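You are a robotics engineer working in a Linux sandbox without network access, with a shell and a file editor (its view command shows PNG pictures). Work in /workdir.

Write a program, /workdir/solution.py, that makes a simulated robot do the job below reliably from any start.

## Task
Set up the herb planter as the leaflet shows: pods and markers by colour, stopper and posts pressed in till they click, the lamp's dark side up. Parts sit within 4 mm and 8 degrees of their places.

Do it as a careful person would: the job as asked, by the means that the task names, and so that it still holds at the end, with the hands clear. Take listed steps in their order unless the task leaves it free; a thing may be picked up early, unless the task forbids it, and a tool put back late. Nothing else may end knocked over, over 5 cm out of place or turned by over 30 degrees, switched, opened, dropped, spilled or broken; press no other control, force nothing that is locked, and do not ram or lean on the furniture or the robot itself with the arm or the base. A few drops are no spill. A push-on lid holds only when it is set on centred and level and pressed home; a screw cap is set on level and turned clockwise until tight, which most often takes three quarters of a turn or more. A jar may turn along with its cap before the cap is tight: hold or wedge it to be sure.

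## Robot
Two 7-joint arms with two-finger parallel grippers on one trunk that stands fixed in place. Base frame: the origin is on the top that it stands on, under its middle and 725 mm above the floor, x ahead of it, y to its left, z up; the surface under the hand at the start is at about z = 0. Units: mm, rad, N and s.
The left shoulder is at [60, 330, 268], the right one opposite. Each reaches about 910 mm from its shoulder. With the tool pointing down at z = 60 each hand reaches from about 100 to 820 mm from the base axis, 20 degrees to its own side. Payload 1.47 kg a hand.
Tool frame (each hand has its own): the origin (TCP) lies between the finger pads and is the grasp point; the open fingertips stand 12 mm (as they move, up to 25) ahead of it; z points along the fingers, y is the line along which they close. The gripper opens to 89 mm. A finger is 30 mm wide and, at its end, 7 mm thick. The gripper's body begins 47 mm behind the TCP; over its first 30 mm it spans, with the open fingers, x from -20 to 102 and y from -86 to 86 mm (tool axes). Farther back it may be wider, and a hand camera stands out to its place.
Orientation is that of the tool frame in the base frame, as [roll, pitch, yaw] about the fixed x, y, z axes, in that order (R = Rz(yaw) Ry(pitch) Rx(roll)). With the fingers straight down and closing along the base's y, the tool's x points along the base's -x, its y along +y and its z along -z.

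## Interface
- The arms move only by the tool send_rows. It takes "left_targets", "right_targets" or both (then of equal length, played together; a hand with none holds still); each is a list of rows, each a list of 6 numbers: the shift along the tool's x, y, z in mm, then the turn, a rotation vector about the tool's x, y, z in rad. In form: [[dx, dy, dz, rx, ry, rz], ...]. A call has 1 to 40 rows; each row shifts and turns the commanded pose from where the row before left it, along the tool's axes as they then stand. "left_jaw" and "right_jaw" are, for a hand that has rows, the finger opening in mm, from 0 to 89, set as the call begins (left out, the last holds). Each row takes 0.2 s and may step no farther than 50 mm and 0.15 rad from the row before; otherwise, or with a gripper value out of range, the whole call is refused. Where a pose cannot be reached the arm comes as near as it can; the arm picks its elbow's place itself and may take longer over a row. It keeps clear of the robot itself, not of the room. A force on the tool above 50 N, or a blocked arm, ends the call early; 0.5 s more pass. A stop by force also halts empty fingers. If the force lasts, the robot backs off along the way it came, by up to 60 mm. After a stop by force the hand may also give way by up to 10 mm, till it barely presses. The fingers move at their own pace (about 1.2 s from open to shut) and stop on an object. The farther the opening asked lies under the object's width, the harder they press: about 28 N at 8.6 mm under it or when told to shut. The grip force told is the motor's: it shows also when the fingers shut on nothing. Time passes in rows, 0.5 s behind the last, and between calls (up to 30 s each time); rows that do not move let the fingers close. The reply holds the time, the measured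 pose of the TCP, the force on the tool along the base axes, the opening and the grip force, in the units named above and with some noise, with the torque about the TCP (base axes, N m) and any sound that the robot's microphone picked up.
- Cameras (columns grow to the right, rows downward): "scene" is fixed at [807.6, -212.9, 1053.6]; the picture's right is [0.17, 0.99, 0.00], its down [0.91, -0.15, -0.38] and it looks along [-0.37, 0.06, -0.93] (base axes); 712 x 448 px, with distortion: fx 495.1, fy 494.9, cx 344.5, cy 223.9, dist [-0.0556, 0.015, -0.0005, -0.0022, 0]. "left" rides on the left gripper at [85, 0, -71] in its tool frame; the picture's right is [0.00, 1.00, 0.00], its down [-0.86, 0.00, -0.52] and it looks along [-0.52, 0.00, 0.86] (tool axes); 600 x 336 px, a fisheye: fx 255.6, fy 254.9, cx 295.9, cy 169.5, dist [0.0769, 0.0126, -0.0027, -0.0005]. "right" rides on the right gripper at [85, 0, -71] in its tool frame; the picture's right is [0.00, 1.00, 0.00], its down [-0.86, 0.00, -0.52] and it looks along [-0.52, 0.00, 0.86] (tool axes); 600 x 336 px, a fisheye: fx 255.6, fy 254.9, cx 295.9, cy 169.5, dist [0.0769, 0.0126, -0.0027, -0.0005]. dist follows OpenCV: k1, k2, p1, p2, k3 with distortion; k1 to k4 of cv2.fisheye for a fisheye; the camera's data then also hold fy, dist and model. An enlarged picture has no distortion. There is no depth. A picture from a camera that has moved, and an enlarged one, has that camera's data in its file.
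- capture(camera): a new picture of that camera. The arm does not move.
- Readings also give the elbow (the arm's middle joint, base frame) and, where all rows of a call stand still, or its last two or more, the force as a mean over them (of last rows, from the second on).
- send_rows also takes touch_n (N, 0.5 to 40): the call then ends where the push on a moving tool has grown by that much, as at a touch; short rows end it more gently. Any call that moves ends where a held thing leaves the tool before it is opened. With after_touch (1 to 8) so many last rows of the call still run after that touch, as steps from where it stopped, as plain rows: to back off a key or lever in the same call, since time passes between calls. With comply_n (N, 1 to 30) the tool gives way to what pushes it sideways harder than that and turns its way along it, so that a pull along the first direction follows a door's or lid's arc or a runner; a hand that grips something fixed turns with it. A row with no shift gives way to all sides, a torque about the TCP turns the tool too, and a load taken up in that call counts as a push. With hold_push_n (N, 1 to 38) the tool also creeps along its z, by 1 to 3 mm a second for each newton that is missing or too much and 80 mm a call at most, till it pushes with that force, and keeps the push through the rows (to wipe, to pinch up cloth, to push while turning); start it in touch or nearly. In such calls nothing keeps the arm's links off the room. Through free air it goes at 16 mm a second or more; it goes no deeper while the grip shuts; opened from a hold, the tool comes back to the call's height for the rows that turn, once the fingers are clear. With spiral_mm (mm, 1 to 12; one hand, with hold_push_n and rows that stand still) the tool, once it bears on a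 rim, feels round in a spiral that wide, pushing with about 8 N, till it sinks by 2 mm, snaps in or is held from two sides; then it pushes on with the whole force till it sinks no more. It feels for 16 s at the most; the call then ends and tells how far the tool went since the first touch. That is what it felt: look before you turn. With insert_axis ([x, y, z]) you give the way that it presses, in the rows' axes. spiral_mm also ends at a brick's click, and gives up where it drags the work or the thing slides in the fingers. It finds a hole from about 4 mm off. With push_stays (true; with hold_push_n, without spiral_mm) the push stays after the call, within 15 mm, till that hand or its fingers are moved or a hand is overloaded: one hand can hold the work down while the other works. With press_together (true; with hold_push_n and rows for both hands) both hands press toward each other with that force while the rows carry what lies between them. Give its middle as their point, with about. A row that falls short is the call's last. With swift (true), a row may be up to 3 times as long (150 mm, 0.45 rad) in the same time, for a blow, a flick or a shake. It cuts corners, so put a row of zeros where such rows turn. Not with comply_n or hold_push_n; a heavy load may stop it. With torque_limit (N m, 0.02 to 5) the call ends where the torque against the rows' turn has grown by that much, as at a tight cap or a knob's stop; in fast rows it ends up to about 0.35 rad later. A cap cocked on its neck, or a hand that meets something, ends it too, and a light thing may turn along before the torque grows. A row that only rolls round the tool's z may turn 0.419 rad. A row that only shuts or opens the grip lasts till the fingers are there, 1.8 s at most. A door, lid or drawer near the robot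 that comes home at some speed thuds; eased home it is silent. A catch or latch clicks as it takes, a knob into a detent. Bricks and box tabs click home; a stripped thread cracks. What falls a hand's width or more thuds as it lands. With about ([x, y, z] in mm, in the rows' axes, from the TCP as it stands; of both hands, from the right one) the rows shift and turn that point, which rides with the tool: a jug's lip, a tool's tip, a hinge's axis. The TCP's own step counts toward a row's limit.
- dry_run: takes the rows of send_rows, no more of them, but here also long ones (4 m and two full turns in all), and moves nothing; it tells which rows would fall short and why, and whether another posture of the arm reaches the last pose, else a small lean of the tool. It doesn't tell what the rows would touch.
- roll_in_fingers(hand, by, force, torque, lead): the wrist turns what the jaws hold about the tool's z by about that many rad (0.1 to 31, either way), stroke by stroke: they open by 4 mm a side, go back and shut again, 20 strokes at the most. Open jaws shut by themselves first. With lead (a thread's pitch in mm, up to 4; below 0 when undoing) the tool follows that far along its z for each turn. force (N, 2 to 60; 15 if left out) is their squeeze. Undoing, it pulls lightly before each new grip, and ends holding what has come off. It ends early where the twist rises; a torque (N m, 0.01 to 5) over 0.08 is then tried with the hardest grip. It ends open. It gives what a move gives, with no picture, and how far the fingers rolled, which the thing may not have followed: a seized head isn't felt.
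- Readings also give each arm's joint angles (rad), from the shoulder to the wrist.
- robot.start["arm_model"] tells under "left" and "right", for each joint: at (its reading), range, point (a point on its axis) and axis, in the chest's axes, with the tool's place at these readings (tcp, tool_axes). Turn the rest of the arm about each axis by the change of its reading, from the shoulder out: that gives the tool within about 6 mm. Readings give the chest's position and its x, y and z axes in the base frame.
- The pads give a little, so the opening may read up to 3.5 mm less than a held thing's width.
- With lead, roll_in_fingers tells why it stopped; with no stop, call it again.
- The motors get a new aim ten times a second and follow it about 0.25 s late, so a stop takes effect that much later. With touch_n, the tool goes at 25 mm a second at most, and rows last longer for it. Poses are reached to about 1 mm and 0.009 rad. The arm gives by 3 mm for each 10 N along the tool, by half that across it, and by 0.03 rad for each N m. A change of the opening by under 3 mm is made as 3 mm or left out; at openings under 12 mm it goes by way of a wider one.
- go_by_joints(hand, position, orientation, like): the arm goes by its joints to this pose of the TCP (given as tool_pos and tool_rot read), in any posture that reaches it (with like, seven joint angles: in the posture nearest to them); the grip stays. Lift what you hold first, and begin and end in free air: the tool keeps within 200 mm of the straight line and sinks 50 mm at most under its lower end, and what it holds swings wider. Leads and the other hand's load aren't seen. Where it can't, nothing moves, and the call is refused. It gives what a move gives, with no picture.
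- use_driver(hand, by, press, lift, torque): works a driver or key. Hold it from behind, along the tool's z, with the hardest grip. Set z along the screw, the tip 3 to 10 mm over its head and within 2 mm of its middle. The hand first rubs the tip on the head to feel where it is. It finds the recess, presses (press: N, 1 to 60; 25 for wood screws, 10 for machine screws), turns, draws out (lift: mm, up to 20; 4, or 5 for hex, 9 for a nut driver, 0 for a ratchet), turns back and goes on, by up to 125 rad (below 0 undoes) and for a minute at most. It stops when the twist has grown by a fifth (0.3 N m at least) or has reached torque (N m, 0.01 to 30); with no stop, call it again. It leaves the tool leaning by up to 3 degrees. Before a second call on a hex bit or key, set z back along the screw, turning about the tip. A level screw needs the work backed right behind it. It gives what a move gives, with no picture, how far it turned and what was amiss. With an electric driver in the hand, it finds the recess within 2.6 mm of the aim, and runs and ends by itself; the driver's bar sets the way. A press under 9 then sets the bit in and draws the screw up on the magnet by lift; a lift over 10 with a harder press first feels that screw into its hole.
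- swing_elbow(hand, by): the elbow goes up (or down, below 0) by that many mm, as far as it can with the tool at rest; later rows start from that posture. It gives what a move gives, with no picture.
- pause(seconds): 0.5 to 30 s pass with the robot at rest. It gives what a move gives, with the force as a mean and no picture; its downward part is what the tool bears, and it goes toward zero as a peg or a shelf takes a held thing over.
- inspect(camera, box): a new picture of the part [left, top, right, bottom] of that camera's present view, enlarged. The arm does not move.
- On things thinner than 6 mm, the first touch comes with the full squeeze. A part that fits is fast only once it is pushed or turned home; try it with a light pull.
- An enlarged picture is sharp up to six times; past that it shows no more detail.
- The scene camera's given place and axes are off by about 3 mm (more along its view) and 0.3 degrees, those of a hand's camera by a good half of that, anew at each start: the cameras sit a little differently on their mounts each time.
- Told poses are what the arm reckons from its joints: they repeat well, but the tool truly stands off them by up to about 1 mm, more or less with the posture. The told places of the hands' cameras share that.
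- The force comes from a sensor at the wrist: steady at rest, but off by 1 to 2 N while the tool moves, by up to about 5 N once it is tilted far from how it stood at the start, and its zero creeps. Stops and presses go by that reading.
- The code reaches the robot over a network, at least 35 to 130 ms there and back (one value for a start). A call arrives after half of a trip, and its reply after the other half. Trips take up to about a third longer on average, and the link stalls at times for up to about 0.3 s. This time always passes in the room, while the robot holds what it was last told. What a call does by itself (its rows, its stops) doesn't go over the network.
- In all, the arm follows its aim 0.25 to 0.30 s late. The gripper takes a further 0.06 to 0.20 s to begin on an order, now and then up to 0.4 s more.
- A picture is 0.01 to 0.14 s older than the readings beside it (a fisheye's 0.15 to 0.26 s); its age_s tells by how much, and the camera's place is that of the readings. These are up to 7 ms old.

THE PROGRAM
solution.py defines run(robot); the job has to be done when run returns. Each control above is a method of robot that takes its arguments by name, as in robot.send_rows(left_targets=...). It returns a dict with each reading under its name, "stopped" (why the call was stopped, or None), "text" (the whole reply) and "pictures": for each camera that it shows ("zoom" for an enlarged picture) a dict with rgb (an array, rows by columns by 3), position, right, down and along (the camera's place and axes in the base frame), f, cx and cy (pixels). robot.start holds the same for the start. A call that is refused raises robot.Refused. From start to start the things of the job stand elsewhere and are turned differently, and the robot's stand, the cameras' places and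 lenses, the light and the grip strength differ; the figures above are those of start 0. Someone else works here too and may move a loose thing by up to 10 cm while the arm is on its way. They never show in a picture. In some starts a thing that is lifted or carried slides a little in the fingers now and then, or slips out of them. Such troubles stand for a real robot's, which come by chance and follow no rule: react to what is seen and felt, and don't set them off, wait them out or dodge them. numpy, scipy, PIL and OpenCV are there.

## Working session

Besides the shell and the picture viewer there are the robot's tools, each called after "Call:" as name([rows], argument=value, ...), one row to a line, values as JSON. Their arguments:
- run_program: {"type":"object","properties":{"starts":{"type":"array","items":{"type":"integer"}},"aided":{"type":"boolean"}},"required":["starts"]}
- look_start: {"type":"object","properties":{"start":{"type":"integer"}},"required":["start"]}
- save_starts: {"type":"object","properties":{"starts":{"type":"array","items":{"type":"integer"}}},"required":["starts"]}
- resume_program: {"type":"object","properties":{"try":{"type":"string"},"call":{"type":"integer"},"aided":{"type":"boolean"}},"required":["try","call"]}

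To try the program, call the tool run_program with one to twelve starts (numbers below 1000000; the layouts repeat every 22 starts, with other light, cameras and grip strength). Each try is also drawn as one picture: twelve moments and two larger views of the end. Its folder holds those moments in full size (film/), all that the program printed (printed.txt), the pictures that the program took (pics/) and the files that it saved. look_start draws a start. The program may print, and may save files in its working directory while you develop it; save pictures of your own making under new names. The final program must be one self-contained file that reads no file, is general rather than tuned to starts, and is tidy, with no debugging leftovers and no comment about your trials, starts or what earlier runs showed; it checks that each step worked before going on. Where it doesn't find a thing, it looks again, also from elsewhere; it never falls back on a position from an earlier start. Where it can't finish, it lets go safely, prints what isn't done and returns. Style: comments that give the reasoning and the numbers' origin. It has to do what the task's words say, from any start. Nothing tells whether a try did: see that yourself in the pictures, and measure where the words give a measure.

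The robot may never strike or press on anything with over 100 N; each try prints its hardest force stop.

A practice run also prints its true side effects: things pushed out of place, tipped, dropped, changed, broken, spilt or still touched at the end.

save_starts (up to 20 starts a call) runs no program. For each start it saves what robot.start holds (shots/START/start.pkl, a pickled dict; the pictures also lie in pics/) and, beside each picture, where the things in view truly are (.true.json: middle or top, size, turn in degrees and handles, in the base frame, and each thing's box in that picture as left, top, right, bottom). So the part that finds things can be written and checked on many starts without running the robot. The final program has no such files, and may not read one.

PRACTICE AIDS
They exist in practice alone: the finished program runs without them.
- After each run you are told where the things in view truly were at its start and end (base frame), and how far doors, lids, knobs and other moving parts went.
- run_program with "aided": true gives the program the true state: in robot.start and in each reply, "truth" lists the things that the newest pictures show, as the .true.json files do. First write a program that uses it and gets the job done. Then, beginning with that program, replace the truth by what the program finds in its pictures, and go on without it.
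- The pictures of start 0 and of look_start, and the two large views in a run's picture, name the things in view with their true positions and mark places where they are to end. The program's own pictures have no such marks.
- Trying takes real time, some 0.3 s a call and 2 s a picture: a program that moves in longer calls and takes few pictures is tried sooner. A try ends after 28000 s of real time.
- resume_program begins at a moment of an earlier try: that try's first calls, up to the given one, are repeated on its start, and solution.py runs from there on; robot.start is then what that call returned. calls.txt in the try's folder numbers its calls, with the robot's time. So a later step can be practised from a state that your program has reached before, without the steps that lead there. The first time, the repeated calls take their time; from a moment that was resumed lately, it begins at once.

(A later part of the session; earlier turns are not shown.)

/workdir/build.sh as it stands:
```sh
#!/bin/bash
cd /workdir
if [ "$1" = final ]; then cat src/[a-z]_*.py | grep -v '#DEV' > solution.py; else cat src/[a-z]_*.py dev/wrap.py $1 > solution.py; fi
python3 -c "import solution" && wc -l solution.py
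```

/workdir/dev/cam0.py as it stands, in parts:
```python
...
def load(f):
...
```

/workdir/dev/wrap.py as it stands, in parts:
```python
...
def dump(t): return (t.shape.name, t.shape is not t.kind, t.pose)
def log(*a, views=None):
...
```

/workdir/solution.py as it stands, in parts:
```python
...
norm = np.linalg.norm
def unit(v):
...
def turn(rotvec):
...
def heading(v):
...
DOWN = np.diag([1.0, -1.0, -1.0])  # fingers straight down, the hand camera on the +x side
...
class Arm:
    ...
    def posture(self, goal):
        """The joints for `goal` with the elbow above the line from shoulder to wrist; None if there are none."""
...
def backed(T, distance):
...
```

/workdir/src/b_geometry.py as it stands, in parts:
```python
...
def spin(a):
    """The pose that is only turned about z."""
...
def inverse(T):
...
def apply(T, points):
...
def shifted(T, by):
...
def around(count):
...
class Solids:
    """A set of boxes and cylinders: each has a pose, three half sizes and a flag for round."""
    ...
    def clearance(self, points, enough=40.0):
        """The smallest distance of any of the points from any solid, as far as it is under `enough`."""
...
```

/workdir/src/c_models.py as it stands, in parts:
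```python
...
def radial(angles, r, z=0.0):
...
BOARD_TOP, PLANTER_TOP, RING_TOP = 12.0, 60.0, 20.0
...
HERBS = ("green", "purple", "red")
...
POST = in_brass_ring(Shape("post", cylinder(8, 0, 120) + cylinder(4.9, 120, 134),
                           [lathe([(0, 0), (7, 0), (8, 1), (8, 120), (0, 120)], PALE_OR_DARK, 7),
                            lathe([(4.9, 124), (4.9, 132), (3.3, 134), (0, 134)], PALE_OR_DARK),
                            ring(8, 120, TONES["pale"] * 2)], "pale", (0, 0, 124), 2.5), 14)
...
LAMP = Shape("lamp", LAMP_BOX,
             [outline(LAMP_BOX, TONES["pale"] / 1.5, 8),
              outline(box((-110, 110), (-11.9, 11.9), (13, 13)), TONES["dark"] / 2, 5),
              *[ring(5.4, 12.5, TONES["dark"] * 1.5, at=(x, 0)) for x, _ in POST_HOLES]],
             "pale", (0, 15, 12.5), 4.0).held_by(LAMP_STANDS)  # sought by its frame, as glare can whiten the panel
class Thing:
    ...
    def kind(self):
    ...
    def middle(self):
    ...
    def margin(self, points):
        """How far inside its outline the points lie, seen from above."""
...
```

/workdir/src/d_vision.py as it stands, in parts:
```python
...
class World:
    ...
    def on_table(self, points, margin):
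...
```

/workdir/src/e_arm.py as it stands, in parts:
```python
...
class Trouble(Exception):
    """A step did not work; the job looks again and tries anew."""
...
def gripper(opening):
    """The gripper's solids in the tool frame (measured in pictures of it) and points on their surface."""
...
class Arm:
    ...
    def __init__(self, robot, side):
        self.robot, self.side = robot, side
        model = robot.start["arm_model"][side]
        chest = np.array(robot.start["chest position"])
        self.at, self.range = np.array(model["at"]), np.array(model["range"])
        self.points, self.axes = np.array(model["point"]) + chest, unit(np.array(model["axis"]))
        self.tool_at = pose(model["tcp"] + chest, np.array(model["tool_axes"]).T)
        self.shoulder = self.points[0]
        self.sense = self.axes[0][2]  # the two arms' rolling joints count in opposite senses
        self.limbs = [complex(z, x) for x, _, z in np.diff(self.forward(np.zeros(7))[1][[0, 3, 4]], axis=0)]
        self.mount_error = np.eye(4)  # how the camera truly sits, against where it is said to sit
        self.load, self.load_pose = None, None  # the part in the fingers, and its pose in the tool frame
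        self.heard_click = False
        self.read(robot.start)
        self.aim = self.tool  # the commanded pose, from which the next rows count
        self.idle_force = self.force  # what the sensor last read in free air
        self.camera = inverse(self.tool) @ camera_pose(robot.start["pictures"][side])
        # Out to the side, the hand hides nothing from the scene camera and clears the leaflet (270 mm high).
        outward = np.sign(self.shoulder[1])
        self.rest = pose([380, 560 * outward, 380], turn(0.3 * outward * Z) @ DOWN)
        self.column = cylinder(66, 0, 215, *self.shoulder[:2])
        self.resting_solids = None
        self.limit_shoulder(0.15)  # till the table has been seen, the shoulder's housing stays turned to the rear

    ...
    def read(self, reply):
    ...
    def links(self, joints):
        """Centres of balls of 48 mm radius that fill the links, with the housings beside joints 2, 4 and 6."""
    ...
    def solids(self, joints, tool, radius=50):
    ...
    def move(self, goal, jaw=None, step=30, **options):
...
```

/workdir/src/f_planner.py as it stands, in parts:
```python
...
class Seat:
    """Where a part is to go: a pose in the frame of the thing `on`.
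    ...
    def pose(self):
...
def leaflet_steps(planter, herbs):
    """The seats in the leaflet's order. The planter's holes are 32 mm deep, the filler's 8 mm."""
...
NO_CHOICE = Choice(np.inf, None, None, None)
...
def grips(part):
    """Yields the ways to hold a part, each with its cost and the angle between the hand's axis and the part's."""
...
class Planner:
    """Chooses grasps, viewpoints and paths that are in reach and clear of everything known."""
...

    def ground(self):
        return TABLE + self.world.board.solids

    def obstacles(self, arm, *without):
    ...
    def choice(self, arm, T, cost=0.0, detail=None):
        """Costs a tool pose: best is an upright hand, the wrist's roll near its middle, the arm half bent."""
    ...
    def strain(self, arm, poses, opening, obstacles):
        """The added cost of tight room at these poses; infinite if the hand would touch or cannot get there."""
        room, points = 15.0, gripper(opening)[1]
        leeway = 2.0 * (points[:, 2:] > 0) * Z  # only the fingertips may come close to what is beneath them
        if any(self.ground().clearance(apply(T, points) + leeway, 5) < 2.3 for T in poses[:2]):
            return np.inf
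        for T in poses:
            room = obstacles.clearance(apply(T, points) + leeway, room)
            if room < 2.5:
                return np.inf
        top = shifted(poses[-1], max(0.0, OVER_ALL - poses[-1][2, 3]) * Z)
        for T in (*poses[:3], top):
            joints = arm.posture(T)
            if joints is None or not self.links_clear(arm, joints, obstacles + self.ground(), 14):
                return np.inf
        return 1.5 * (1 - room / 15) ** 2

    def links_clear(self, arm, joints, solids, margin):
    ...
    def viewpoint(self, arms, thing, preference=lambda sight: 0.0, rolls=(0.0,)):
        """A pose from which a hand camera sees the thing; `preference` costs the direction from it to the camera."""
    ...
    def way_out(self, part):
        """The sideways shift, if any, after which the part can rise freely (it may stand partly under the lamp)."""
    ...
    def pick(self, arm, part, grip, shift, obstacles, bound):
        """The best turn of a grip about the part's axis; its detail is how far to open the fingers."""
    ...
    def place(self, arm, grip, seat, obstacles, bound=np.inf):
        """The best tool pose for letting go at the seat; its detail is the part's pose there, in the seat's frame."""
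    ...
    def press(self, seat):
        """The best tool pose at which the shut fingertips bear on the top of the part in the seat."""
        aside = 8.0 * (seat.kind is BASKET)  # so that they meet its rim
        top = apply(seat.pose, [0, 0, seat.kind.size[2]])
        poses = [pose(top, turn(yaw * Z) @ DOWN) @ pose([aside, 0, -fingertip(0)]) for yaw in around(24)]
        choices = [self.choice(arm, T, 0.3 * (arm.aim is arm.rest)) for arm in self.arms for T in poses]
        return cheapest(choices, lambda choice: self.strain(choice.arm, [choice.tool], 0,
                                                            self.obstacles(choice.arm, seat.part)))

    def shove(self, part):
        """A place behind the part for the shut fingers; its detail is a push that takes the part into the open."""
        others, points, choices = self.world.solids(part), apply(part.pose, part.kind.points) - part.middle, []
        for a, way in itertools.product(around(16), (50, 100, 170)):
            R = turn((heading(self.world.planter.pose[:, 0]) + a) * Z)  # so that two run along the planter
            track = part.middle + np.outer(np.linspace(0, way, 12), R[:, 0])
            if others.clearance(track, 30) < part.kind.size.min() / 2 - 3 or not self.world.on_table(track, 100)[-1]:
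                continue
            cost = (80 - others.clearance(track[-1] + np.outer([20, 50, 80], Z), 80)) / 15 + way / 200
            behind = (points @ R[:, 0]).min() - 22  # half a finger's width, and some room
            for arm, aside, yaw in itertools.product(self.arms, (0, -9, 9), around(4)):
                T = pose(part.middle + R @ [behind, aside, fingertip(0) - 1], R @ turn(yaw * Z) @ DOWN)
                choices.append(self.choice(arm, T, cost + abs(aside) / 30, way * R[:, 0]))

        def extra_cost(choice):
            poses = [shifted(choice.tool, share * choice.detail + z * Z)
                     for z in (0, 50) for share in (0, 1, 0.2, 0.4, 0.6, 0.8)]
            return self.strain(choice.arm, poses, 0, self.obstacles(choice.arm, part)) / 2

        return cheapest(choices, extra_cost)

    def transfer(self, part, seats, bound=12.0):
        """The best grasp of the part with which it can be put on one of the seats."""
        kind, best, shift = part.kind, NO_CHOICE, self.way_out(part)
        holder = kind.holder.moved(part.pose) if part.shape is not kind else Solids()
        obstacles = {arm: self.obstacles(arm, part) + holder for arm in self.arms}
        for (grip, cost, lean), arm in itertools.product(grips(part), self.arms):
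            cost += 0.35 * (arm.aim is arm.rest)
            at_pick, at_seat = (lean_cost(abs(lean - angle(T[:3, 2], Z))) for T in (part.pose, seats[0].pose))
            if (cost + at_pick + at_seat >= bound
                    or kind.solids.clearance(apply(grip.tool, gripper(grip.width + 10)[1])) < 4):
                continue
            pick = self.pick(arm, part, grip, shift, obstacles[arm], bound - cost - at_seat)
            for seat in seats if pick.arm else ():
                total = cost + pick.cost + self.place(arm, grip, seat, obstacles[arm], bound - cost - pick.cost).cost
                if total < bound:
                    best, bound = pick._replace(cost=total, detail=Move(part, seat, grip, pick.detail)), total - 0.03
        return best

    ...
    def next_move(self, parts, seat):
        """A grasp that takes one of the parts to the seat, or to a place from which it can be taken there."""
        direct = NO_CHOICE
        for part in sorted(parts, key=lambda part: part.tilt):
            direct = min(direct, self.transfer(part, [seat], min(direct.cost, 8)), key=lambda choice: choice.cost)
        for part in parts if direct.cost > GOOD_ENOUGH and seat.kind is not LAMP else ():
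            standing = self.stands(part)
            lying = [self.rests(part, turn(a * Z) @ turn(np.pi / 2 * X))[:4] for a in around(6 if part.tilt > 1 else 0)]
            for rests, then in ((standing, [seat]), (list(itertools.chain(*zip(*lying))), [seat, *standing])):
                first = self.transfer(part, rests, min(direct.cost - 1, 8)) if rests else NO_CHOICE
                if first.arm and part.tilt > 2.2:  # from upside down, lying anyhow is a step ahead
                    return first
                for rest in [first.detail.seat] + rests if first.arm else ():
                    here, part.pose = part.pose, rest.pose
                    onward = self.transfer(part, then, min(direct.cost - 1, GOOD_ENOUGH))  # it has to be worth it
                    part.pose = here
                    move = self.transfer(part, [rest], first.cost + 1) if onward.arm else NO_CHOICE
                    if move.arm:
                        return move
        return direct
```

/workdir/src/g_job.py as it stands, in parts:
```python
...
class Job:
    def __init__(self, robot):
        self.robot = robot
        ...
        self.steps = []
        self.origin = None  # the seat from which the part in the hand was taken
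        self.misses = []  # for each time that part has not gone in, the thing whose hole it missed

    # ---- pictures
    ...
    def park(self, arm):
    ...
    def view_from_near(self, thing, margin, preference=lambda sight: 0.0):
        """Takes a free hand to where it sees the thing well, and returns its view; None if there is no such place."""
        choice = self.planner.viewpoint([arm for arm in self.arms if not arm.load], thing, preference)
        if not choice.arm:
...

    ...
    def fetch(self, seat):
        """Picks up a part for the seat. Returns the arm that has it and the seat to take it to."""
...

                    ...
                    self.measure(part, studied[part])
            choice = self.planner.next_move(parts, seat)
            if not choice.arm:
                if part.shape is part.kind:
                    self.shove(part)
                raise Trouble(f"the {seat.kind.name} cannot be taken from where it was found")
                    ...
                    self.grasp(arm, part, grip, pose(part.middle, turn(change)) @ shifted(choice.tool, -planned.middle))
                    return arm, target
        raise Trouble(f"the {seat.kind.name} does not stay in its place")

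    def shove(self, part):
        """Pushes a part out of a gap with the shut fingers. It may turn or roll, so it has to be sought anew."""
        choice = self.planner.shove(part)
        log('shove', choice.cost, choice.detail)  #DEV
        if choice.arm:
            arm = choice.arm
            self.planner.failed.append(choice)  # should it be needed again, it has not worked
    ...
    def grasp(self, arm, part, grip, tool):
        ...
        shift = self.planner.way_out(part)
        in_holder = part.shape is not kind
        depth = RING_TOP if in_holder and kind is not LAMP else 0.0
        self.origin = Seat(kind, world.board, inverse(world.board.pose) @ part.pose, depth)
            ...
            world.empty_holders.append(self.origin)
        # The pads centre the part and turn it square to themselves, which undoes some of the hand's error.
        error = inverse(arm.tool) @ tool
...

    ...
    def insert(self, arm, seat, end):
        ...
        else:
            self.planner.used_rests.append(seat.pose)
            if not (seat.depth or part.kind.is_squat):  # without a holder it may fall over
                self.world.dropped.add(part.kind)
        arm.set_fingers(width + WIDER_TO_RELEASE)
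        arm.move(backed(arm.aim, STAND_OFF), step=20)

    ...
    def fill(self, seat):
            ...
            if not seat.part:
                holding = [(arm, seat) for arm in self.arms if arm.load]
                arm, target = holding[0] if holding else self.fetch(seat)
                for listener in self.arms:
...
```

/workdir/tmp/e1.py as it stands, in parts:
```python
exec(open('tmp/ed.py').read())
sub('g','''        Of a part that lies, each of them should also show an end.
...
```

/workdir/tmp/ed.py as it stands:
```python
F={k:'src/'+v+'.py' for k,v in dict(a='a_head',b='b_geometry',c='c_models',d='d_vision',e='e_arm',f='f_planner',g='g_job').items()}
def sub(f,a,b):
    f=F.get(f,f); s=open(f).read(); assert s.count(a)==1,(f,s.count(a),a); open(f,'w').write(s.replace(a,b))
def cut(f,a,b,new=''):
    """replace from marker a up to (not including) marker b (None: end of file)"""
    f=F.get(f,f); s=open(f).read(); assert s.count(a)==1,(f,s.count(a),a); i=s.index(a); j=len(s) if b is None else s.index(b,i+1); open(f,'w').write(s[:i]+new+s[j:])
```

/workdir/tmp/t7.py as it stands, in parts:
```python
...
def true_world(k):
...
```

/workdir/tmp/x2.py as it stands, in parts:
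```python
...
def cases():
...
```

```bash
cd /workdir && cat > tmp/z3.py <<'E'
# a part is moved by 40 to 100 mm just before it is taken: is there still a way?
from t7 import *
import collections
rng=np.random.default_rng(int(sys.argv[1])); N=collections.Counter(); t0=time.time(); cases=[]
def setup(k,i,at=None):
    W,arms=true_world(k); P=Planner(W,arms); P.unseen=Solids(); S=leaflet_steps(W.planter,HERBS)
    for seat in S[:i]:
        c=[p for p in W.parts if p.kind is seat.kind and not p.seat]
        if not c: continue
        p=c[0]
        if p.shape is not p.kind: W.empty_holders.append(Seat(p.kind,W.board,inverse(W.board.pose)@p.pose,20.))
        p.pose=seat.pose; p.seat=seat; p.shape=p.kind
    c=[p for p in W.parts if p.kind is S[i].kind and not p.seat]
    if at is not None: c[0].pose=pose(at)
    return W,P,S[i],c
if __name__=='__main__':
  while time.time()-t0<float(sys.argv[2]):
    k,i=rng.integers(22),rng.choice([0,1,2,3,4,5,6,7,8,12]); W,P,seat,c=setup(k,i)
    if not c: continue
    p=c[0]; at=p.middle*[1,1,0]+radial(rng.uniform(0,6.3,1),rng.uniform(40,100))[0]; m=W.board.margin(at)
    if -p.kind.size[0]/2<m<5 or not W.on_table(at[None],20)[0]: continue
    at=at+12*(m>0)*Z; p.pose=pose(at)
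    if W.solids(p).clearance(apply(p.pose,p.kind.points))<1: continue
    for q in c[1:]: W.parts.remove(q)
    mv=P.next_move([p],seat); r=('.' if mv.detail.seat is seat else 's') if mv.arm else 'p' if P.shove(p).arm else 'X'; N[r]+=1
    if r=='X': print(k,i,p.kind.name,apply(inverse(W.board.pose),at).round(),flush=True); cases.append((k,i,at))
  print(N); pickle.dump(cases,open(f'tmp/z3_{sys.argv[1]}.pkl','wb'))
E
python3 tmp/z3.py 1 480 > tmp/z3a.txt & python3 tmp/z3.py 2 480 > tmp/z3b.txt; wait; cat tmp/z3a.txt tmp/z3b.txt
```

```text
16 12 stopper [178.  81.  12.]
13 1 basket [-295.  145.   12.]
3 12 stopper [164.  53.  12.]
4 6 dome [-23. 107.  12.]
6 12 stopper [158. 107.  12.]
18 7 dome [ 413. -127.   -0.]
7 12 stopper [161.  81.  12.]
13 2 basket [-284.  181.   -0.]
13 1 basket [-421.  143.   -0.]
4 6 dome [31. 97. 12.]
18 6 dome [39. 59. 12.]
13 1 basket [-423.  105.   -0.]
12 12 stopper [151.  63.  12.]
12 7 dome [261.  29.  12.]
21 1 basket [-422. -113.    0.]
10 12 stopper [162. 102.  12.]
14 3 green pod [-169.   81.   12.]
6 1 basket [-398.  -98.    0.]
6 1 basket [-449.  -62.    0.]
18 7 dome [391. -91.  -0.]
18 1 basket [-465.  -60.   -0.]
17 12 stopper [166.  95.  12.]
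6 1 basket [-411.  -89.    0.]
18 7 dome [372. -62.  -0.]
13 1 basket [-378.  134.   -0.]
18 1 basket [-445.    9.   -0.]
18 1 basket [-437.  -78.   -0.]
21 1 basket [-453.  -73.    0.]
17 6 dome [-42.  79.  12.]
3 6 dome [  6. 101.  12.]
13 1 basket [-332.  192.   -0.]
6 1 basket [-441.  -49.    0.]
17 6 dome [-9. 91. 12.]
21 1 basket [-375. -100.    0.]
18 7 dome [389. -48.  -0.]
13 1 basket [-376.  102.   -0.]
18 7 dome [392. -74.  -0.]
2 12 stopper [181.  88.  12.]
13 2 basket [-214.  130.   12.]
17 6 dome [ 47. 100.  12.]
13 1 basket [-304.  177.   -0.]
9 12 stopper [177.  90.  12.]
21 1 basket [-413.  -50.    0.]
Counter({'.': 1234, 'X': 43, 's': 3, 'p': 1})
21 1 basket [-394.  -88.    0.]
18 7 dome [393. -84.  -0.]
21 12 stopper [163.  74.  12.]
17 6 dome [ 50. 106.  12.]
13 12 stopper [186.  83.  12.]
13 1 basket [-318.  191.   -0.]
15 12 stopper [156. 104.  12.]
13 2 basket [-188.   69.   12.]
4 6 dome [51. 92. 12.]
6 0 basket [-298. -178.    0.]
6 0 basket [-179.  -66.   12.]
13 1 basket [-407.  129.   -0.]
21 1 basket [-468.  -54.    0.]
6 1 basket [-447.  -47.    0.]
21 1 basket [-457.  -27.    0.]
16 12 stopper [160. 101.  12.]
1 12 stopper [160.  81.  12.]
6 1 basket [-371. -119.    0.]
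6 1 basket [-396. -116.    0.]
7 12 stopper [160.  83.  12.]
21 12 stopper [151.  64.  12.]
9 12 stopper [173. 128.  12.]
1 4 purple pod [175.  -9.  12.]
13 1 basket [-366.  157.   -0.]
18 1 basket [-456.  -13.   -0.]
3 6 dome [12. 92. 12.]
0 12 stopper [230. 138.  12.]
17 6 dome [40. 93. 12.]
13 0 basket [-410.   -1.   -0.]
18 6 dome [ 14. 106.  12.]
3 6 dome [-46.  86.  12.]
21 7 dome [259. 116.  12.]
21 1 basket [-440.  -54.    0.]
13 1 basket [-383.  101.   -0.]
17 6 dome [-14.  79.  12.]
Counter({'.': 1261, 'X': 35, 's': 2, 'p': 1})
```

```bash
cd /workdir && cmp solution.py final_v4.py && cat > tmp/z4.py <<'E'
import sys; sys.argv[1:1]=['0']
from z3 import *
cases=pickle.load(open('tmp/z3_1.pkl','rb'))+pickle.load(open('tmp/z3_2.pkl','rb'))
for k,i,at in sorted(cases,key=lambda c:(c[1],c[0])):
    W,P,seat,c=setup(k,i,at); p=c[0]
    for q in c[1:]: W.parts.remove(q)
    u=apply(inverse(W.board.pose),at); d=min(norm(p.middle-a.shoulder) for a in P.arms)
    if i==12 or (abs(u[0])<60 and u[1]>50): continue
    reach=[int(np.degrees(l)) for l in np.arange(0,7)*np.pi/12 if any(a.posture(T) is not None and P.choice(a,T).arm for a in P.arms for o in [unit((p.middle-a.shoulder)*[1,1,0])] for T in [backed(pose(p.middle+10*Z,turn(heading(o)*Z)@turn(-l*Y)@DOWN),14)])]
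    print(k,i,p.kind.name,u.round(),'base',at.round(),'d',round(d),'leans',reach)
E
python3 tmp/z4.py
```

```text
6 0 basket [-298. -178.    0.] base [ 864. -264.    0.] d 843 leans [29, 45, 59, 75]
6 0 basket [-179.  -66.   12.] base [ 700. -260.   12.] d 685 leans [0, 14, 29, 45, 59, 75]
13 0 basket [-410.   -1.   -0.] base [947. 177.   0.] d 934 leans []
6 1 basket [-398.  -98.    0.] base [ 878. -392.    0.] d 857 leans [29, 45, 59, 75]
6 1 basket [-449.  -62.    0.] base [ 888. -454.    0.] d 873 leans [45, 59, 75]
6 1 basket [-411.  -89.    0.] base [ 881. -408.    0.] d 861 leans [29, 45, 59, 75]
6 1 basket [-441.  -49.    0.] base [ 874. -457.    0.] d 860 leans [29, 45, 59, 75]
6 1 basket [-447.  -47.    0.] base [ 877. -463.    0.] d 863 leans [29, 45, 59, 75]
6 1 basket [-371. -119.    0.] base [ 874. -357.    0.] d 850 leans [29, 45, 59, 75]
6 1 basket [-396. -116.    0.] base [ 889. -378.    0.] d 866 leans [29, 45, 59, 75]
13 1 basket [-295.  145.   12.] base [827.  35.  12.] d 855 leans [29, 45, 59, 75]
13 1 basket [-421.  143.   -0.] base [954.  32.   0.] d 974 leans []
13 1 basket [-423.  105.   -0.] base [957.  70.   0.] d 966 leans []
13 1 basket [-378.  134.   -0.] base [911.  43.   0.] d 932 leans []
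13 1 basket [-332.  192.   -0.] base [863. -14.   0.] d 898 leans [45, 59, 75]
13 1 basket [-376.  102.   -0.] base [910.  74.   0.] d 921 leans []
13 1 basket [-304.  177.   -0.] base [835.   3.   0.] d 877 leans [45, 59, 75]
13 1 basket [-318.  191.   -0.] base [849. -12.   0.] d 886 leans [45, 59, 75]
13 1 basket [-407.  129.   -0.] base [940.  47.   0.] d 957 leans []
13 1 basket [-366.  157.   -0.] base [898.  20.   0.] d 927 leans []
13 1 basket [-383.  101.   -0.] base [918.  76.   0.] d 928 leans []
18 1 basket [-465.  -60.   -0.] base [1005.  245.    0.] d 980 leans []
18 1 basket [-445.    9.   -0.] base [982. 177.   0.] d 967 leans []
18 1 basket [-437.  -78.   -0.] base [978. 264.   0.] d 952 leans []
18 1 basket [-456.  -13.   -0.] base [994. 198.   0.] d 975 leans []
21 1 basket [-422. -113.    0.] base [ 844. -265.    0.] d 825 leans [29, 45, 59, 75]
21 1 basket [-453.  -73.    0.] base [ 838. -315.    0.] d 816 leans [14, 29, 45, 59, 75]
21 1 basket [-375. -100.    0.] base [ 802. -240.    0.] d 787 leans [14, 29, 45, 59, 75]
21 1 basket [-413.  -50.    0.] base [ 793. -302.    0.] d 774 leans [14, 29, 45, 59, 75]
21 1 basket [-394.  -88.    0.] base [ 807. -262.    0.] d 790 leans [14, 29, 45, 59, 75]
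21 1 basket [-468.  -54.    0.] base [ 835. -339.    0.] d 813 leans [14, 29, 45, 59, 75]
21 1 basket [-457.  -27.    0.] base [ 809. -350.    0.] d 788 leans [14, 29, 45, 59, 75]
21 1 basket [-440.  -54.    0.] base [ 815. -319.    0.] d 794 leans [14, 29, 45, 59, 75]
13 2 basket [-284.  181.   -0.] base [815.  -0.   0.] d 860 leans [29, 45, 59, 75]
13 2 basket [-214.  130.   12.] base [747.  53.  12.] d 777 leans [14, 29, 45, 59, 75]
13 2 basket [-188.   69.   12.] base [723. 114.  12.] d 736 leans [0, 14, 29, 45, 59, 75]
14 3 green pod [-169.   81.   12.] base [ 414. -319.   12.] d 424 leans [0, 14, 29, 45, 59, 75]
1 4 purple pod [175.  -9.  12.] base [408. -27.  12.] d 516 leans [0, 14, 29, 45, 59]
12 7 dome [261.  29.  12.] base [311.  70.  12.] d 432 leans [0, 14, 29, 45, 59]
18 7 dome [ 413. -127.   -0.] base [130. 342.   0.] d 260 leans [0, 14, 29, 45, 59, 75]
18 7 dome [391. -91.  -0.] base [150. 306.   0.] d 267 leans [0, 14, 29, 45, 59, 75]
18 7 dome [372. -62.  -0.] base [169. 276.   0.] d 278 leans [0, 14, 29, 45, 59, 75]
18 7 dome [389. -48.  -0.] base [151. 262.   0.] d 274 leans [0, 14, 29, 45, 59, 75]
18 7 dome [392. -74.  -0.] base [148. 289.   0.] d 268 leans [0, 14, 29, 45, 59, 75]
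18 7 dome [393. -84.  -0.] base [149. 299.   0.] d 267 leans [0, 14, 29, 45, 59, 75]
21 7 dome [259. 116.  12.] base [201.  55.  12.] d 390 leans [0, 14, 29]
```

```bash
cd /workdir && cat > tmp/z5.py <<'E'
import sys; sys.argv[1:1]=['0']
from z3 import *
for k,i,at in ((21,1,[802,-240,0]),(21,1,[838,-315,0]),(6,1,[878,-392,0]),(13,1,[827,35,12])):
    W,P,seat,c=setup(k,i,np.array(at,float)); p=c[0]
    for q in c[1:]: W.parts.remove(q)
    a=min(P.arms,key=lambda a:norm(p.middle-a.shoulder)); O=P.obstacles(a,p); print(k,at,P.transfer(p,[seat],30).cost)
    for G,cost,l in grips(p):
        if cost>0 or not .2<l<1.4: continue
        pk=P.pick(a,p,G,0*X,O,30); pl=P.place(a,G,seat,O,30)
        T=min((p.pose@spin(b)@G.tool for b in around(24)),key=lambda T:P.choice(a,T).cost)
        ok=[a.posture(U) is not None for U in (T,backed(T,75),shifted(T,50*Z),shifted(T,100*Z),shifted(T,150*Z),shifted(T,(235-T[2,3])*Z))]
        print('  ',round(np.degrees(l)*np.sign(G.tool[0,2])),round(pk.cost,1),round(pl.cost,1),round(P.choice(a,T).cost,1),np.array(ok)*1)
E
python3 tmp/z5.py
```

```text
21 [802, -240, 0] inf
   -15 inf 0.8 0.9 [1 1 1 0 0 0]
   15 inf 0.7 0.6 [1 1 1 1 1 1]
   -30 inf 1.2 1.0 [1 1 1 1 1 1]
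   30 inf 1.1 0.6 [1 1 1 1 1 1]
   -45 inf 1.7 1.4 [1 1 1 1 1 1]
   45 inf 1.7 1.0 [1 1 1 0 1 1]
   -60 inf inf 1.9 [0 0 0 0 0 1]
   60 inf 2.4 1.6 [1 1 1 1 1 1]
   -75 inf inf 2.7 [0 0 0 0 0 0]
   75 inf inf 2.4 [1 1 1 1 1 1]
21 [838, -315, 0] inf
   -15 inf 0.8 1.2 [0 0 0 0 0 0]
   15 inf 0.7 0.7 [1 1 1 0 0 0]
   -30 inf 1.2 1.2 [1 1 1 1 1 0]
   30 inf 1.1 0.7 [1 1 1 1 1 1]
   -45 inf 1.7 1.5 [1 1 1 1 1 1]
   45 inf 1.7 1.0 [1 1 1 1 1 1]
   -60 inf inf 2.0 [0 1 0 0 0 0]
   60 inf 2.4 1.6 [1 1 1 1 1 1]
   -75 inf inf 2.8 [0 1 1 1 1 1]
   75 inf inf 2.5 [1 1 1 1 1 1]
6 [878, -392, 0] inf
   -15 inf 0.7 1.6 [0 0 0 0 0 0]
   15 inf 0.7 1.1 [0 0 0 0 0 0]
   -30 inf 1.1 1.5 [0 1 0 0 0 0]
   30 inf 1.1 0.9 [1 1 1 1 1 1]
   -45 inf 1.6 1.7 [1 1 1 1 1 1]
   45 inf 1.7 1.2 [1 1 1 1 1 1]
   -60 inf inf 2.2 [0 0 0 1 1 1]
   60 inf 2.4 1.7 [1 1 1 1 1 1]
   -75 inf inf 3.0 [0 0 0 0 0 0]
   75 inf inf 2.5 [1 1 1 1 1 1]
13 [827, 35, 12] inf
   -15 inf 0.7 1.6 [0 0 0 0 0 0]
   15 inf 0.7 1.1 [0 0 0 0 0 0]
   -30 inf 1.1 1.5 [0 1 0 0 0 0]
   30 inf 1.1 1.0 [1 1 1 1 1 0]
   -45 inf 1.6 1.7 [1 1 1 1 1 1]
   45 inf 1.7 1.2 [1 0 1 1 1 1]
   -60 inf inf 2.2 [0 0 1 1 1 1]
   60 inf 2.3 1.7 [1 1 1 1 1 1]
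   -75 inf inf 3.0 [0 0 0 0 0 0]
   75 inf inf 2.5 [1 1 1 1 1 1]
```

```bash
cd /workdir && cat > tmp/z6.py <<'E'
import sys; sys.argv[1:1]=['0']
from z3 import *
for k,i,at in ((21,1,[802,-240,0]),(6,1,[878,-392,0]),(13,1,[827,35,12])):
    W,P,seat,c=setup(k,i,np.array(at,float)); p=c[0]
    for q in c[1:]: W.parts.remove(q)
    a=min(P.arms,key=lambda a:norm(p.middle-a.shoulder)); O=P.obstacles(a,p); print(k,p.pose[:3,3],P.way_out(p))
    for G,cost,l in grips(p):
        if cost>0 or not .7<l<.8 or G.tool[0,2]<0: continue
        T=min((p.pose@spin(b)@G.tool for b in around(24)),key=lambda T:P.choice(a,T).cost); pts=apply(T,gripper(62)[1]); j=a.posture(T)
        print('  ground',P.ground().clearance(pts,50),'obst',O.clearance(pts,50),j,P.links_clear(a,j,O+P.ground(),14),[round(P.ground().clearance(a.links(j)[[n]],300)) for n in range(len(a.links(j)))],[round(W.leaflet.solids.clearance(a.links(j)[[n]],300)) for n in range(len(a.links(j)))])
E
python3 tmp/z6.py
```

```text
21 [ 802. -240.    0.] [0. 0. 0.]
  ground 6.506684863637049 obst 21.27358213973703 [ 0.33  0.91 -0.15  1.64  0.52 -0.19 -0.26] False [300, 300, 300, 300, 300, 155, 211, 268, 300, 300, 300, 145, 177, 209, 300, 300, 300, 300, 300, 300, 148, 162] [81, 82, 112, 156, 205, 222, 226, 230, 234, 238, 253, 269, 268, 266, 105, 55, 172, 199, 223, 254, 190, 255]
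6 [ 878. -392.    0.] [0. 0. 0.]
  ground 17.76003710328891 obst 50.0 [-0.13  1.11  0.1   1.24  0.14  0.01 -0.27] False [294, 300, 300, 300, 300, 154, 202, 250, 299, 300, 300, 145, 176, 208, 294, 294, 300, 300, 300, 300, 147, 162] [58, 57, 86, 122, 161, 215, 210, 205, 200, 194, 197, 269, 264, 260, 86, 83, 104, 175, 166, 223, 183, 248]
13 [827.  35.  12.] [0. 0. 0.]
  ground 17.76003710328888 obst -3.867489501131991 [ 0.41  1.08 -0.1   1.24 -0.29  0.04  0.43] False [295, 300, 300, 300, 300, 171, 217, 264, 300, 300, 300, 159, 190, 222, 295, 292, 300, 300, 300, 300, 159, 182] [300, 300, 300, 300, 300, 228, 266, 300, 300, 300, 300, 166, 191, 215, 300, 300, 300, 300, 300, 300, 196, 261]
```

```bash
cd /workdir && cp -r src tmp/src_v4 && python3 - <<'E'
exec(open('tmp/ed.py').read())
# links: a soft margin
sub('f','''        for T in (*poses[:3], top):
            joints = arm.posture(T)
            if joints is None or not self.links_clear(arm, joints, obstacles + self.ground(), 14):
                return np.inf
        return 1.5 * (1 - room / 15) ** 2
''','''        solids, cramped = obstacles + self.ground(), False
        for T in (*poses[:3], top):
            joints = arm.posture(T)
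            if joints is None or not self.links_clear(arm, joints, solids, 5):
                return np.inf
            cramped = cramped or not self.links_clear(arm, joints, solids, 14)  # so close only if nothing else will do
        return 1.5 * (1 - room / 15) ** 2 + 4 * cramped
''')
# free arms
sub('f','''    def ground(self):
''','''    def free_arms(self):
        return [arm for arm in self.arms if not arm.load]

    def ground(self):
''')
sub('f','''0.3 * (arm.aim is arm.rest)) for arm in self.arms for T in poses]''','''0.3 * (arm.aim is arm.rest)) for arm in self.free_arms() for T in poses]''')
sub('f','''itertools.product(self.arms, (0, -9, 9), around(4))''','''itertools.product(self.free_arms(), (0, -9, 9), around(4))''')
sub('f','''    def transfer(self, part, seats, bound=12.0):''','''    def transfer(self, part, seats, bound=12.0, arms=None):''')
sub('f','''itertools.product(grips(part), self.arms):''','''itertools.product(grips(part), arms or self.free_arms()):''')
sub('g','''self.planner.viewpoint([arm for arm in self.arms if not arm.load], thing''','''self.planner.viewpoint(self.planner.free_arms(), thing''')
sub('f','''                    if move.arm:
                        return move
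        return direct
''','''                    if move.arm:
                        return move
        return direct

    def origin(self, part):
        """A seat at the part's present place."""
        board, in_ring = self.world.board, part.shape is not part.kind and part.kind is not LAMP
        return Seat(part.kind, board, inverse(board.pose) @ part.pose, RING_TOP * in_ring)

    def make_room(self, part, seat):
        """A grasp of a neighbour in a holder, such that while one hand holds it aside the other can move the part."""
        choices, world = [NO_CHOICE], self.world
        neighbours = [other for other in world.parts if other.shape is not other.kind and other is not part
                      and other.solids.clearance(part.middle[None], 150) < 120]  # about the hand's half width
        for other, (arm, helper) in itertools.product(neighbours, itertools.permutations(self.free_arms(), 2)):
            origin = self.origin(other)
            world.parts.remove(other)
            world.empty_holders.append(origin)
            then = self.transfer(part, [seat], 7, [arm])
            world.empty_holders.pop()
            world.parts.append(other)
            if then.arm:
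                lift = self.transfer(other, [origin], 7, [helper])
                choices.append(lift._replace(cost=lift.cost + then.cost + 2 * (other.kind is LAMP)))
        return min(choices, key=lambda choice: choice.cost)
''')
# per-arm memory
sub('g','''        self.origin = None  # the seat from which the part in the hand was taken
        self.misses = []  # for each time that part has not gone in, the thing whose hole it missed
''','')
sub('e','''        self.heard_click = False
''','''        self.origin = None  # the seat from which that part was taken
        self.misses = []  # for each time it has not gone in, the thing whose hole it missed
        self.heard_click = False
''')
cut('g','''        in_holder = part.shape is not kind
''','''        # The pads centre the part''','''        arm.origin = self.planner.origin(part)
        if part.shape is not kind:
            world.empty_holders.append(arm.origin)
''')
s=open('src/g_job.py').read().replace('self.origin','arm.origin').replace('self.misses','arm.misses'); open('src/g_job.py','w').write(s)
sub('g','''            choice = self.planner.next_move(parts, seat)
            if not choice.arm:
''','''            choice = self.planner.next_move(parts, seat)
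            choice = choice if choice.arm else self.planner.make_room(part, seat)
            if not choice.arm:
''')
sub('g','''                    return arm, target
        raise Trouble(f"the {seat.kind.name} does not stay in its place")
''','''                    break
        else:
            raise Trouble(f"the {seat.kind.name} does not stay in its place")
        if part.kind is seat.kind:
            return arm, target
        self.park(arm)  # it has only taken a neighbour out of the way
        return self.fetch(seat)
''')
sub('g','''                holding = [(arm, seat) for arm in self.arms if arm.load]
''','''                holding = [(arm, seat if arm.load.kind is seat.kind else arm.origin) for arm in self.arms if arm.load]
''')
sub('g','''        else:
            self.planner.used_rests.append(seat.pose)
            if not (seat.depth or part.kind.is_squat):  # without a holder it may fall over
''','''        elif seat in self.world.empty_holders:
            self.world.empty_holders.remove(seat)
            part.shape = part.kind.with_holder
        else:
            self.planner.used_rests.append(seat.pose)
            if not part.kind.is_squat:  # without a holder it may fall over
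''')
E
sed -n '/def fetch/,/def shove/p' src/g_job.py; cat > tmp/z7.py <<'E'
import sys; half=int(sys.argv[1])
from z3 import *
cases=pickle.load(open('tmp/z3_1.pkl','rb'))+pickle.load(open('tmp/z3_2.pkl','rb'))+[(10,12,np.array([419,175,12.]))]
out=[]
for k,i,at in sorted(cases,key=lambda c:(c[1],c[0]))[half::2]:
    W,P,seat,c=setup(k,i,at); p=c[0]
    for q in c[1:]: W.parts.remove(q)
    d=min(norm(p.middle-a.shoulder) for a in P.arms)
    if d>905: continue
    t=time.time(); m=P.next_move([p],seat); r='direct'
    if not m.arm: m=P.make_room(p,seat); r=m.detail.part.kind.name if m.arm else f'X{apply(inverse(W.board.pose),at)[:2].round()}'
    out.append(f'{k}/{p.kind.name[-7:]}:{r}({time.time()-t:.0f}s)')
print(' '.join(out))
E
python3 tmp/z7.py 0 > tmp/z7a.txt & python3 tmp/z7.py 1 > tmp/z7b.txt; wait; cat tmp/z7a.txt tmp/z7b.txt
```

```text
    def fetch(self, seat):
        """Picks up a part for the seat. Returns the arm that has it and the seat to take it to."""
        world, studied = self.world, {}
        parts = [part for part in world.parts if part.kind is seat.kind and not part.seat]
        parts = [part for part in parts if norm((part.middle - seat.pose[:3, 3])[:2]) < 45] or parts  # in the way
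        if not parts:
            raise Trouble(f"no {seat.kind.name} is to be found")

        def needs_study(part):
            return part not in studied and (part.tilt > 0.02 or part.kind in world.dropped)

        part = min(parts, key=lambda part: part.tilt)
        for _ in range(7):
            if needs_study(part):
                studied[part] = self.views_from_two_sides(part)
                if studied[part]:
                    self.measure(part, studied[part])
            choice = self.planner.next_move(parts, seat)
            choice = choice if choice.arm else self.planner.make_room(part, seat)
            if not choice.arm:
                if part.shape is part.kind:
                    self.shove(part)
                raise Trouble(f"the {seat.kind.name} cannot be taken from where it was found")
            arm, (part, target, grip, opening) = choice.arm, choice.detail
            log('plan', arm.side, choice.cost, choice.tool[:3, 3], choice.tool[:3, 2], opening, 'direct' if target is seat else 'STAGE')  #DEV
            if needs_study(part):
                continue
            with self.planner.trying(choice):
                self.go(arm, backed(choice.tool, STAND_OFF), opening)
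                planned = Thing(part.shape, part.pose)
                self.measure(part, [self.close_up(arm, part, 25), *studied.get(part, [])])
                change = rotvec(part.pose[:3, :3] @ planned.pose[:3, :3].T)
                if part.kind.is_round:
                    change = swing(planned.pose[:3, 2], part.pose[:3, 2])
                if norm(part.middle - planned.middle) < 5 and norm(change) < 0.12:  # else the grasp is planned anew
                    self.grasp(arm, part, grip, pose(part.middle, turn(change)) @ shifted(choice.tool, -planned.middle))
                    break
        else:
            raise Trouble(f"the {seat.kind.name} does not stay in its place")
        if part.kind is seat.kind:
            return arm, target
        self.park(arm)  # it has only taken a neighbour out of the way
        return self.fetch(seat)

    def shove(self, part):
6/basket:direct(2s) 6/basket:X[-449.  -62.](1s) 6/basket:direct(2s) 6/basket:direct(2s) 13/basket:post(3s) 13/basket:X[-332.  192.](1s) 13/basket:X[-304.  177.](1s) 21/basket:X[-453.  -73.](3s) 21/basket:direct(5s) 21/basket:X[-468.  -54.](3s) 21/basket:direct(4s) 13/basket:post(4s) 14/een pod:post(5s) 3/dome:lamp(4s) 3/dome:lamp(5s) 4/dome:lamp(3s) 17/dome:lamp(3s) 17/dome:lamp(3s) 17/dome:lamp(3s) 18/dome:lamp(4s) 12/dome:purple marker(9s) 18/dome:direct(3s) 18/dome:purple marker(6s) 18/dome:purple marker(4s) 0/stopper:direct(4s) 2/stopper:post(4s) 6/stopper:post(4s) 7/stopper:post(4s) 9/stopper:post(4s) 10/stopper:post(4s) 13/stopper:post(11s) 16/stopper:post(4s) 17/stopper:post(3s) 21/stopper:lamp(4s)
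6/basket:X[-179.  -66.](2s) 6/basket:direct(2s) 6/basket:direct(2s) 6/basket:direct(2s) 6/basket:direct(1s) 13/basket:X[-318.  191.](1s) 21/basket:X[-422. -113.](2s) 21/basket:direct(4s) 21/basket:direct(4s) 21/basket:direct(4s) 13/basket:post(2s) 13/basket:post(5s) 1/ple pod:X[175.  -9.](10s) 3/dome:lamp(4s) 4/dome:lamp(3s) 4/dome:lamp(3s) 17/dome:lamp(3s) 17/dome:lamp(3s) 17/dome:lamp(3s) 18/dome:lamp(3s) 18/dome:X[ 413. -127.](2s) 18/dome:purple marker(4s) 18/dome:X[392. -74.](4s) 21/dome:post(9s) 1/stopper:post(4s) 3/stopper:lamp(4s) 7/stopper:post(4s) 9/stopper:post(4s) 10/stopper:post(4s) 12/stopper:lamp(4s) 15/stopper:post(4s) 16/stopper:post(4s) 21/stopper:post(4s)
```

```bash
cd /workdir && python3 - <<'E'
exec(open('tmp/ed.py').read())
sub('g','''        part = min(parts, key=lambda part: part.tilt)
        for _ in range(7):''','''        part = easiest = min(parts, key=lambda part: part.tilt)
        for _ in range(7):''')
sub('g','''self.planner.make_room(part, seat)
            if not choice.arm:
                if part.shape is part.kind:
                    self.shove(part)
''','''self.planner.make_room(easiest, seat)
            if not choice.arm:
                if easiest.shape is easiest.kind:
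                    self.shove(easiest)
''')
E
cat > dev/room.py <<'E'
# practice only: lifts a neighbour wherever there is one
_nm = Planner.next_move
def _next(self, parts, seat):
    if len(self.free_arms()) == 2 and seat.kind is not LAMP and seat.kind is not POST:
        c = self.make_room(min(parts, key=lambda p: p.tilt), seat)
        if c.arm: log('ROOM', c.detail.part.kind.name, c.cost); return NO_CHOICE
    return _nm(self, parts, seat)
Planner.next_move = _next
E
./build.sh dev/room.py; (python3 tmp/t7.py 0 2 4 6 8 10 12 14 16 18 20 > tmp/a.txt & python3 tmp/t7.py 1 3 5 7 9 11 13 15 17 19 21 > tmp/b.txt; wait; cat tmp/a.txt tmp/b.txt | grep -c .; cat tmp/a.txt tmp/b.txt | grep "FAIL\|NOROUTE\|stage\| [4-9]\.[0-9] [0-9]*/" | cut -c1-250)
```

```text
2198 solution.py
22
2 R R R j R[basket 3.1 15/75 stage] R R R R R L L L L L R R R R 8.3
```

Call:
run_program(starts=[274,3,9], aided=true)

```text
start 274: the program ran to its end; ended at 866 s after 658 calls; force stops 0; side effects: none; picture: runs/046_start274/film.png
truly, at the start (base frame, mm): herb planter middle [535.0, 12.0, 42.0], turned 89.0 degrees; seed basket middle [488.0, -322.0, 34.0], turned 129.0 degrees; green seed pod middle [460.0, -221.0, 36.0], turned 89.0 degrees; seedling dome middle [658.0, 304.0, 31.0], turned 55.0 degrees; green herb marker middle [409.0, 316.0, 52.0], turned 89.0 degrees; seed basket middle [335.0, -373.0, 22.0], turned 166.0 degrees; purple seed pod middle [484.0, 201.0, 36.0], turned 87.0 degrees; seedling dome middle [649.0, 78.0, 31.0], turned -75.0 degrees; purple herb marker middle [533.0, 313.0, 52.0], turned 89.0 degrees; seed basket middle [626.0, -124.0, 34.0], turned -102.0 degrees; red seed pod middle [563.0, -197.0, 36.0], turned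 26.0 degrees; seedling dome middle [611.0, 218.0, 31.0], turned -90.0 degrees; red herb marker middle [471.0, 314.0, 52.0], turned 89.0 degrees; grow lamp middle [416.0, 15.0, 59.0], turned 89.0 degrees; filler stopper middle [437.0, 265.0, 22.0], turned 89.0 degrees; lamp post middle [381.0, -164.0, 79.0], turned 89.0 degrees
truly, at the end (base frame, mm): herb planter middle [535.0, 12.0, 42.0], turned 88.0 degrees; seed basket middle [546.0, -58.0, 62.0], turned 135.0 degrees; green seed pod middle [546.0, -58.0, 68.0], turned 94.0 degrees; seedling dome middle [548.0, 11.0, 91.0], turned 2.0 degrees; green herb marker middle [505.0, -23.0, 80.0], turned 89.0 degrees; seed basket middle [550.0, 82.0, 62.0], turned -34.0 degrees; purple seed pod middle [549.0, 12.0, 68.0], turned 109.0 degrees; seedling dome middle [550.0, 82.0, 91.0], turned -110.0 degrees; purple herb marker middle [507.0, 48.0, 80.0], turned 89.0 degrees; seed basket middle [548.0, 12.0, 62.0], turned -110.0 degrees; red seed pod middle [550.0, 83.0, 68.0], turned 55.0 degrees; seedling dome middle [545.0, -58.0, 91.0], turned -133.0 degrees; red herb marker middle [509.0, 118.0, 80.0], turned 88.0 degrees; grow lamp middle [513.0, 14.0, 167.0], turned 88.0 degrees; filler stopper middle [554.0, -116.0, 74.0], turned 53.0 degrees; lamp post middle [517.0, 147.0, 107.0], turned 111.0 degrees
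The planter is set up.

start 3: the program ran to its end; ended at 1033 s after 800 calls; force stops 0; side effects: none; picture: runs/046_start3/film.png
truly, at the start (base frame, mm): herb planter middle [501.0, -34.0, 42.0], turned 92.0 degrees; seed basket middle [405.0, -424.0, 22.0], turned 168.0 degrees; green seed pod middle [459.0, -266.0, 36.0], turned 89.0 degrees; seedling dome middle [343.0, -70.0, 28.0], turned -13.0 degrees; green herb marker middle [406.0, 270.0, 52.0], turned 89.0 degrees; seed basket middle [484.0, -428.0, 22.0], turned -20.0 degrees; purple seed pod middle [446.0, 166.0, 36.0], turned 61.0 degrees; seedling dome middle [541.0, 189.0, 31.0], turned -23.0 degrees; purple herb marker middle [530.0, 268.0, 52.0], turned 89.0 degrees; seed basket middle [349.0, -284.0, 34.0], turned 68.0 degrees; red seed pod middle [619.0, -201.0, 36.0], turned 42.0 degrees; seedling dome middle [629.0, 25.0, 31.0], turned 153.0 degrees; red herb marker middle [468.0, 269.0, 52.0], turned 89.0 degrees; grow lamp middle [414.0, -30.0, 59.0], turned 89.0 degrees; filler stopper middle [434.0, 220.0, 22.0], turned 89.0 degrees; lamp post middle [380.0, -209.0, 79.0], turned 89.0 degrees
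truly, at the end (base frame, mm): herb planter middle [501.0, -34.0, 42.0], turned 92.0 degrees; seed basket middle [514.0, -33.0, 62.0], turned -143.0 degrees; green seed pod middle [516.0, -102.0, 68.0], turned 92.0 degrees; seedling dome middle [516.0, -103.0, 91.0], turned -39.0 degrees; green herb marker middle [473.0, -69.0, 80.0], turned 92.0 degrees; seed basket middle [512.0, 37.0, 62.0], turned 32.0 degrees; purple seed pod middle [515.0, -33.0, 68.0], turned 14.0 degrees; seedling dome middle [511.0, 37.0, 91.0], turned -8.0 degrees; purple herb marker middle [471.0, 0.0, 80.0], turned 92.0 degrees; seed basket middle [517.0, -102.0, 62.0], turned 92.0 degrees; red seed pod middle [512.0, 36.0, 68.0], turned 81.0 degrees; seedling dome middle [513.0, -33.0, 91.0], turned 178.0 degrees; red herb marker middle [467.0, 70.0, 80.0], turned 92.0 degrees; grow lamp middle [479.0, -35.0, 167.0], turned 92.0 degrees; filler stopper middle [528.0, -161.0, 74.0], turned 92.0 degrees; lamp post middle [475.0, 100.0, 107.0], turned 33.0 degrees
Setback: the red marker is no longer where it was.
The planter is set up.

start 9: the program ran to its end; ended at 1172 s after 906 calls; force stops 0; side effects: none; picture: runs/046_start9/film.png
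truly, at the start (base frame, mm): herb planter middle [552.0, -156.0, 42.0], turned 135.0 degrees; seed basket middle [676.0, -563.0, 22.0], turned 147.0 degrees; green seed pod middle [668.0, -371.0, 36.0], turned 135.0 degrees; seedling dome middle [589.0, -8.0, 27.0], turned -147.0 degrees; green herb marker middle [245.0, -38.0, 52.0], turned 135.0 degrees; seed basket middle [768.0, -366.0, 34.0], turned -158.0 degrees; purple seed pod middle [361.0, -64.0, 36.0], turned 135.0 degrees; seedling dome middle [649.0, -65.0, 27.0], turned -57.0 degrees; purple herb marker middle [332.0, 49.0, 52.0], turned 135.0 degrees; seed basket middle [377.0, -301.0, 22.0], turned 135.0 degrees; red seed pod middle [704.0, -332.0, 36.0], turned 121.0 degrees; seedling dome middle [409.0, 100.0, 31.0], turned 174.0 degrees; red herb marker middle [288.0, 6.0, 52.0], turned 135.0 degrees; grow lamp middle [467.0, -240.0, 59.0], turned 135.0 degrees; filler stopper middle [301.0, -53.0, 22.0], turned 135.0 degrees; lamp post middle [573.0, -389.0, 79.0], turned 135.0 degrees
truly, at the end (base frame, mm): herb planter middle [551.0, -156.0, 42.0], turned 135.0 degrees; seed basket middle [610.0, -196.0, 62.0], turned -178.0 degrees; green seed pod middle [609.0, -196.0, 68.0], turned 139.0 degrees; seedling dome middle [560.0, -147.0, 91.0], turned 169.0 degrees; green herb marker middle [554.0, -202.0, 80.0], turned -45.0 degrees; seed basket middle [560.0, -147.0, 62.0], turned -124.0 degrees; purple seed pod middle [561.0, -147.0, 68.0], turned 113.0 degrees; seedling dome middle [460.0, -175.0, 38.0], turned 45.0 degrees; purple herb marker middle [505.0, -154.0, 80.0], turned -157.0 degrees; seed basket middle [510.0, -96.0, 62.0], turned -88.0 degrees; red seed pod middle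 [511.0, -96.0, 68.0], turned 132.0 degrees; seedling dome middle [611.0, -197.0, 91.0], turned 124.0 degrees; red herb marker middle [456.0, -104.0, 80.0], turned -15.0 degrees; grow lamp middle [536.0, -171.0, 167.0], turned 135.0 degrees; filler stopper middle [658.0, -231.0, 74.0], turned 81.0 degrees; lamp post middle [631.0, -266.0, 107.0], turned 130.0 degrees
Setback: the post is no longer where it was.
Setback: the stopper is not between the fingers.
The planter is set up.
```

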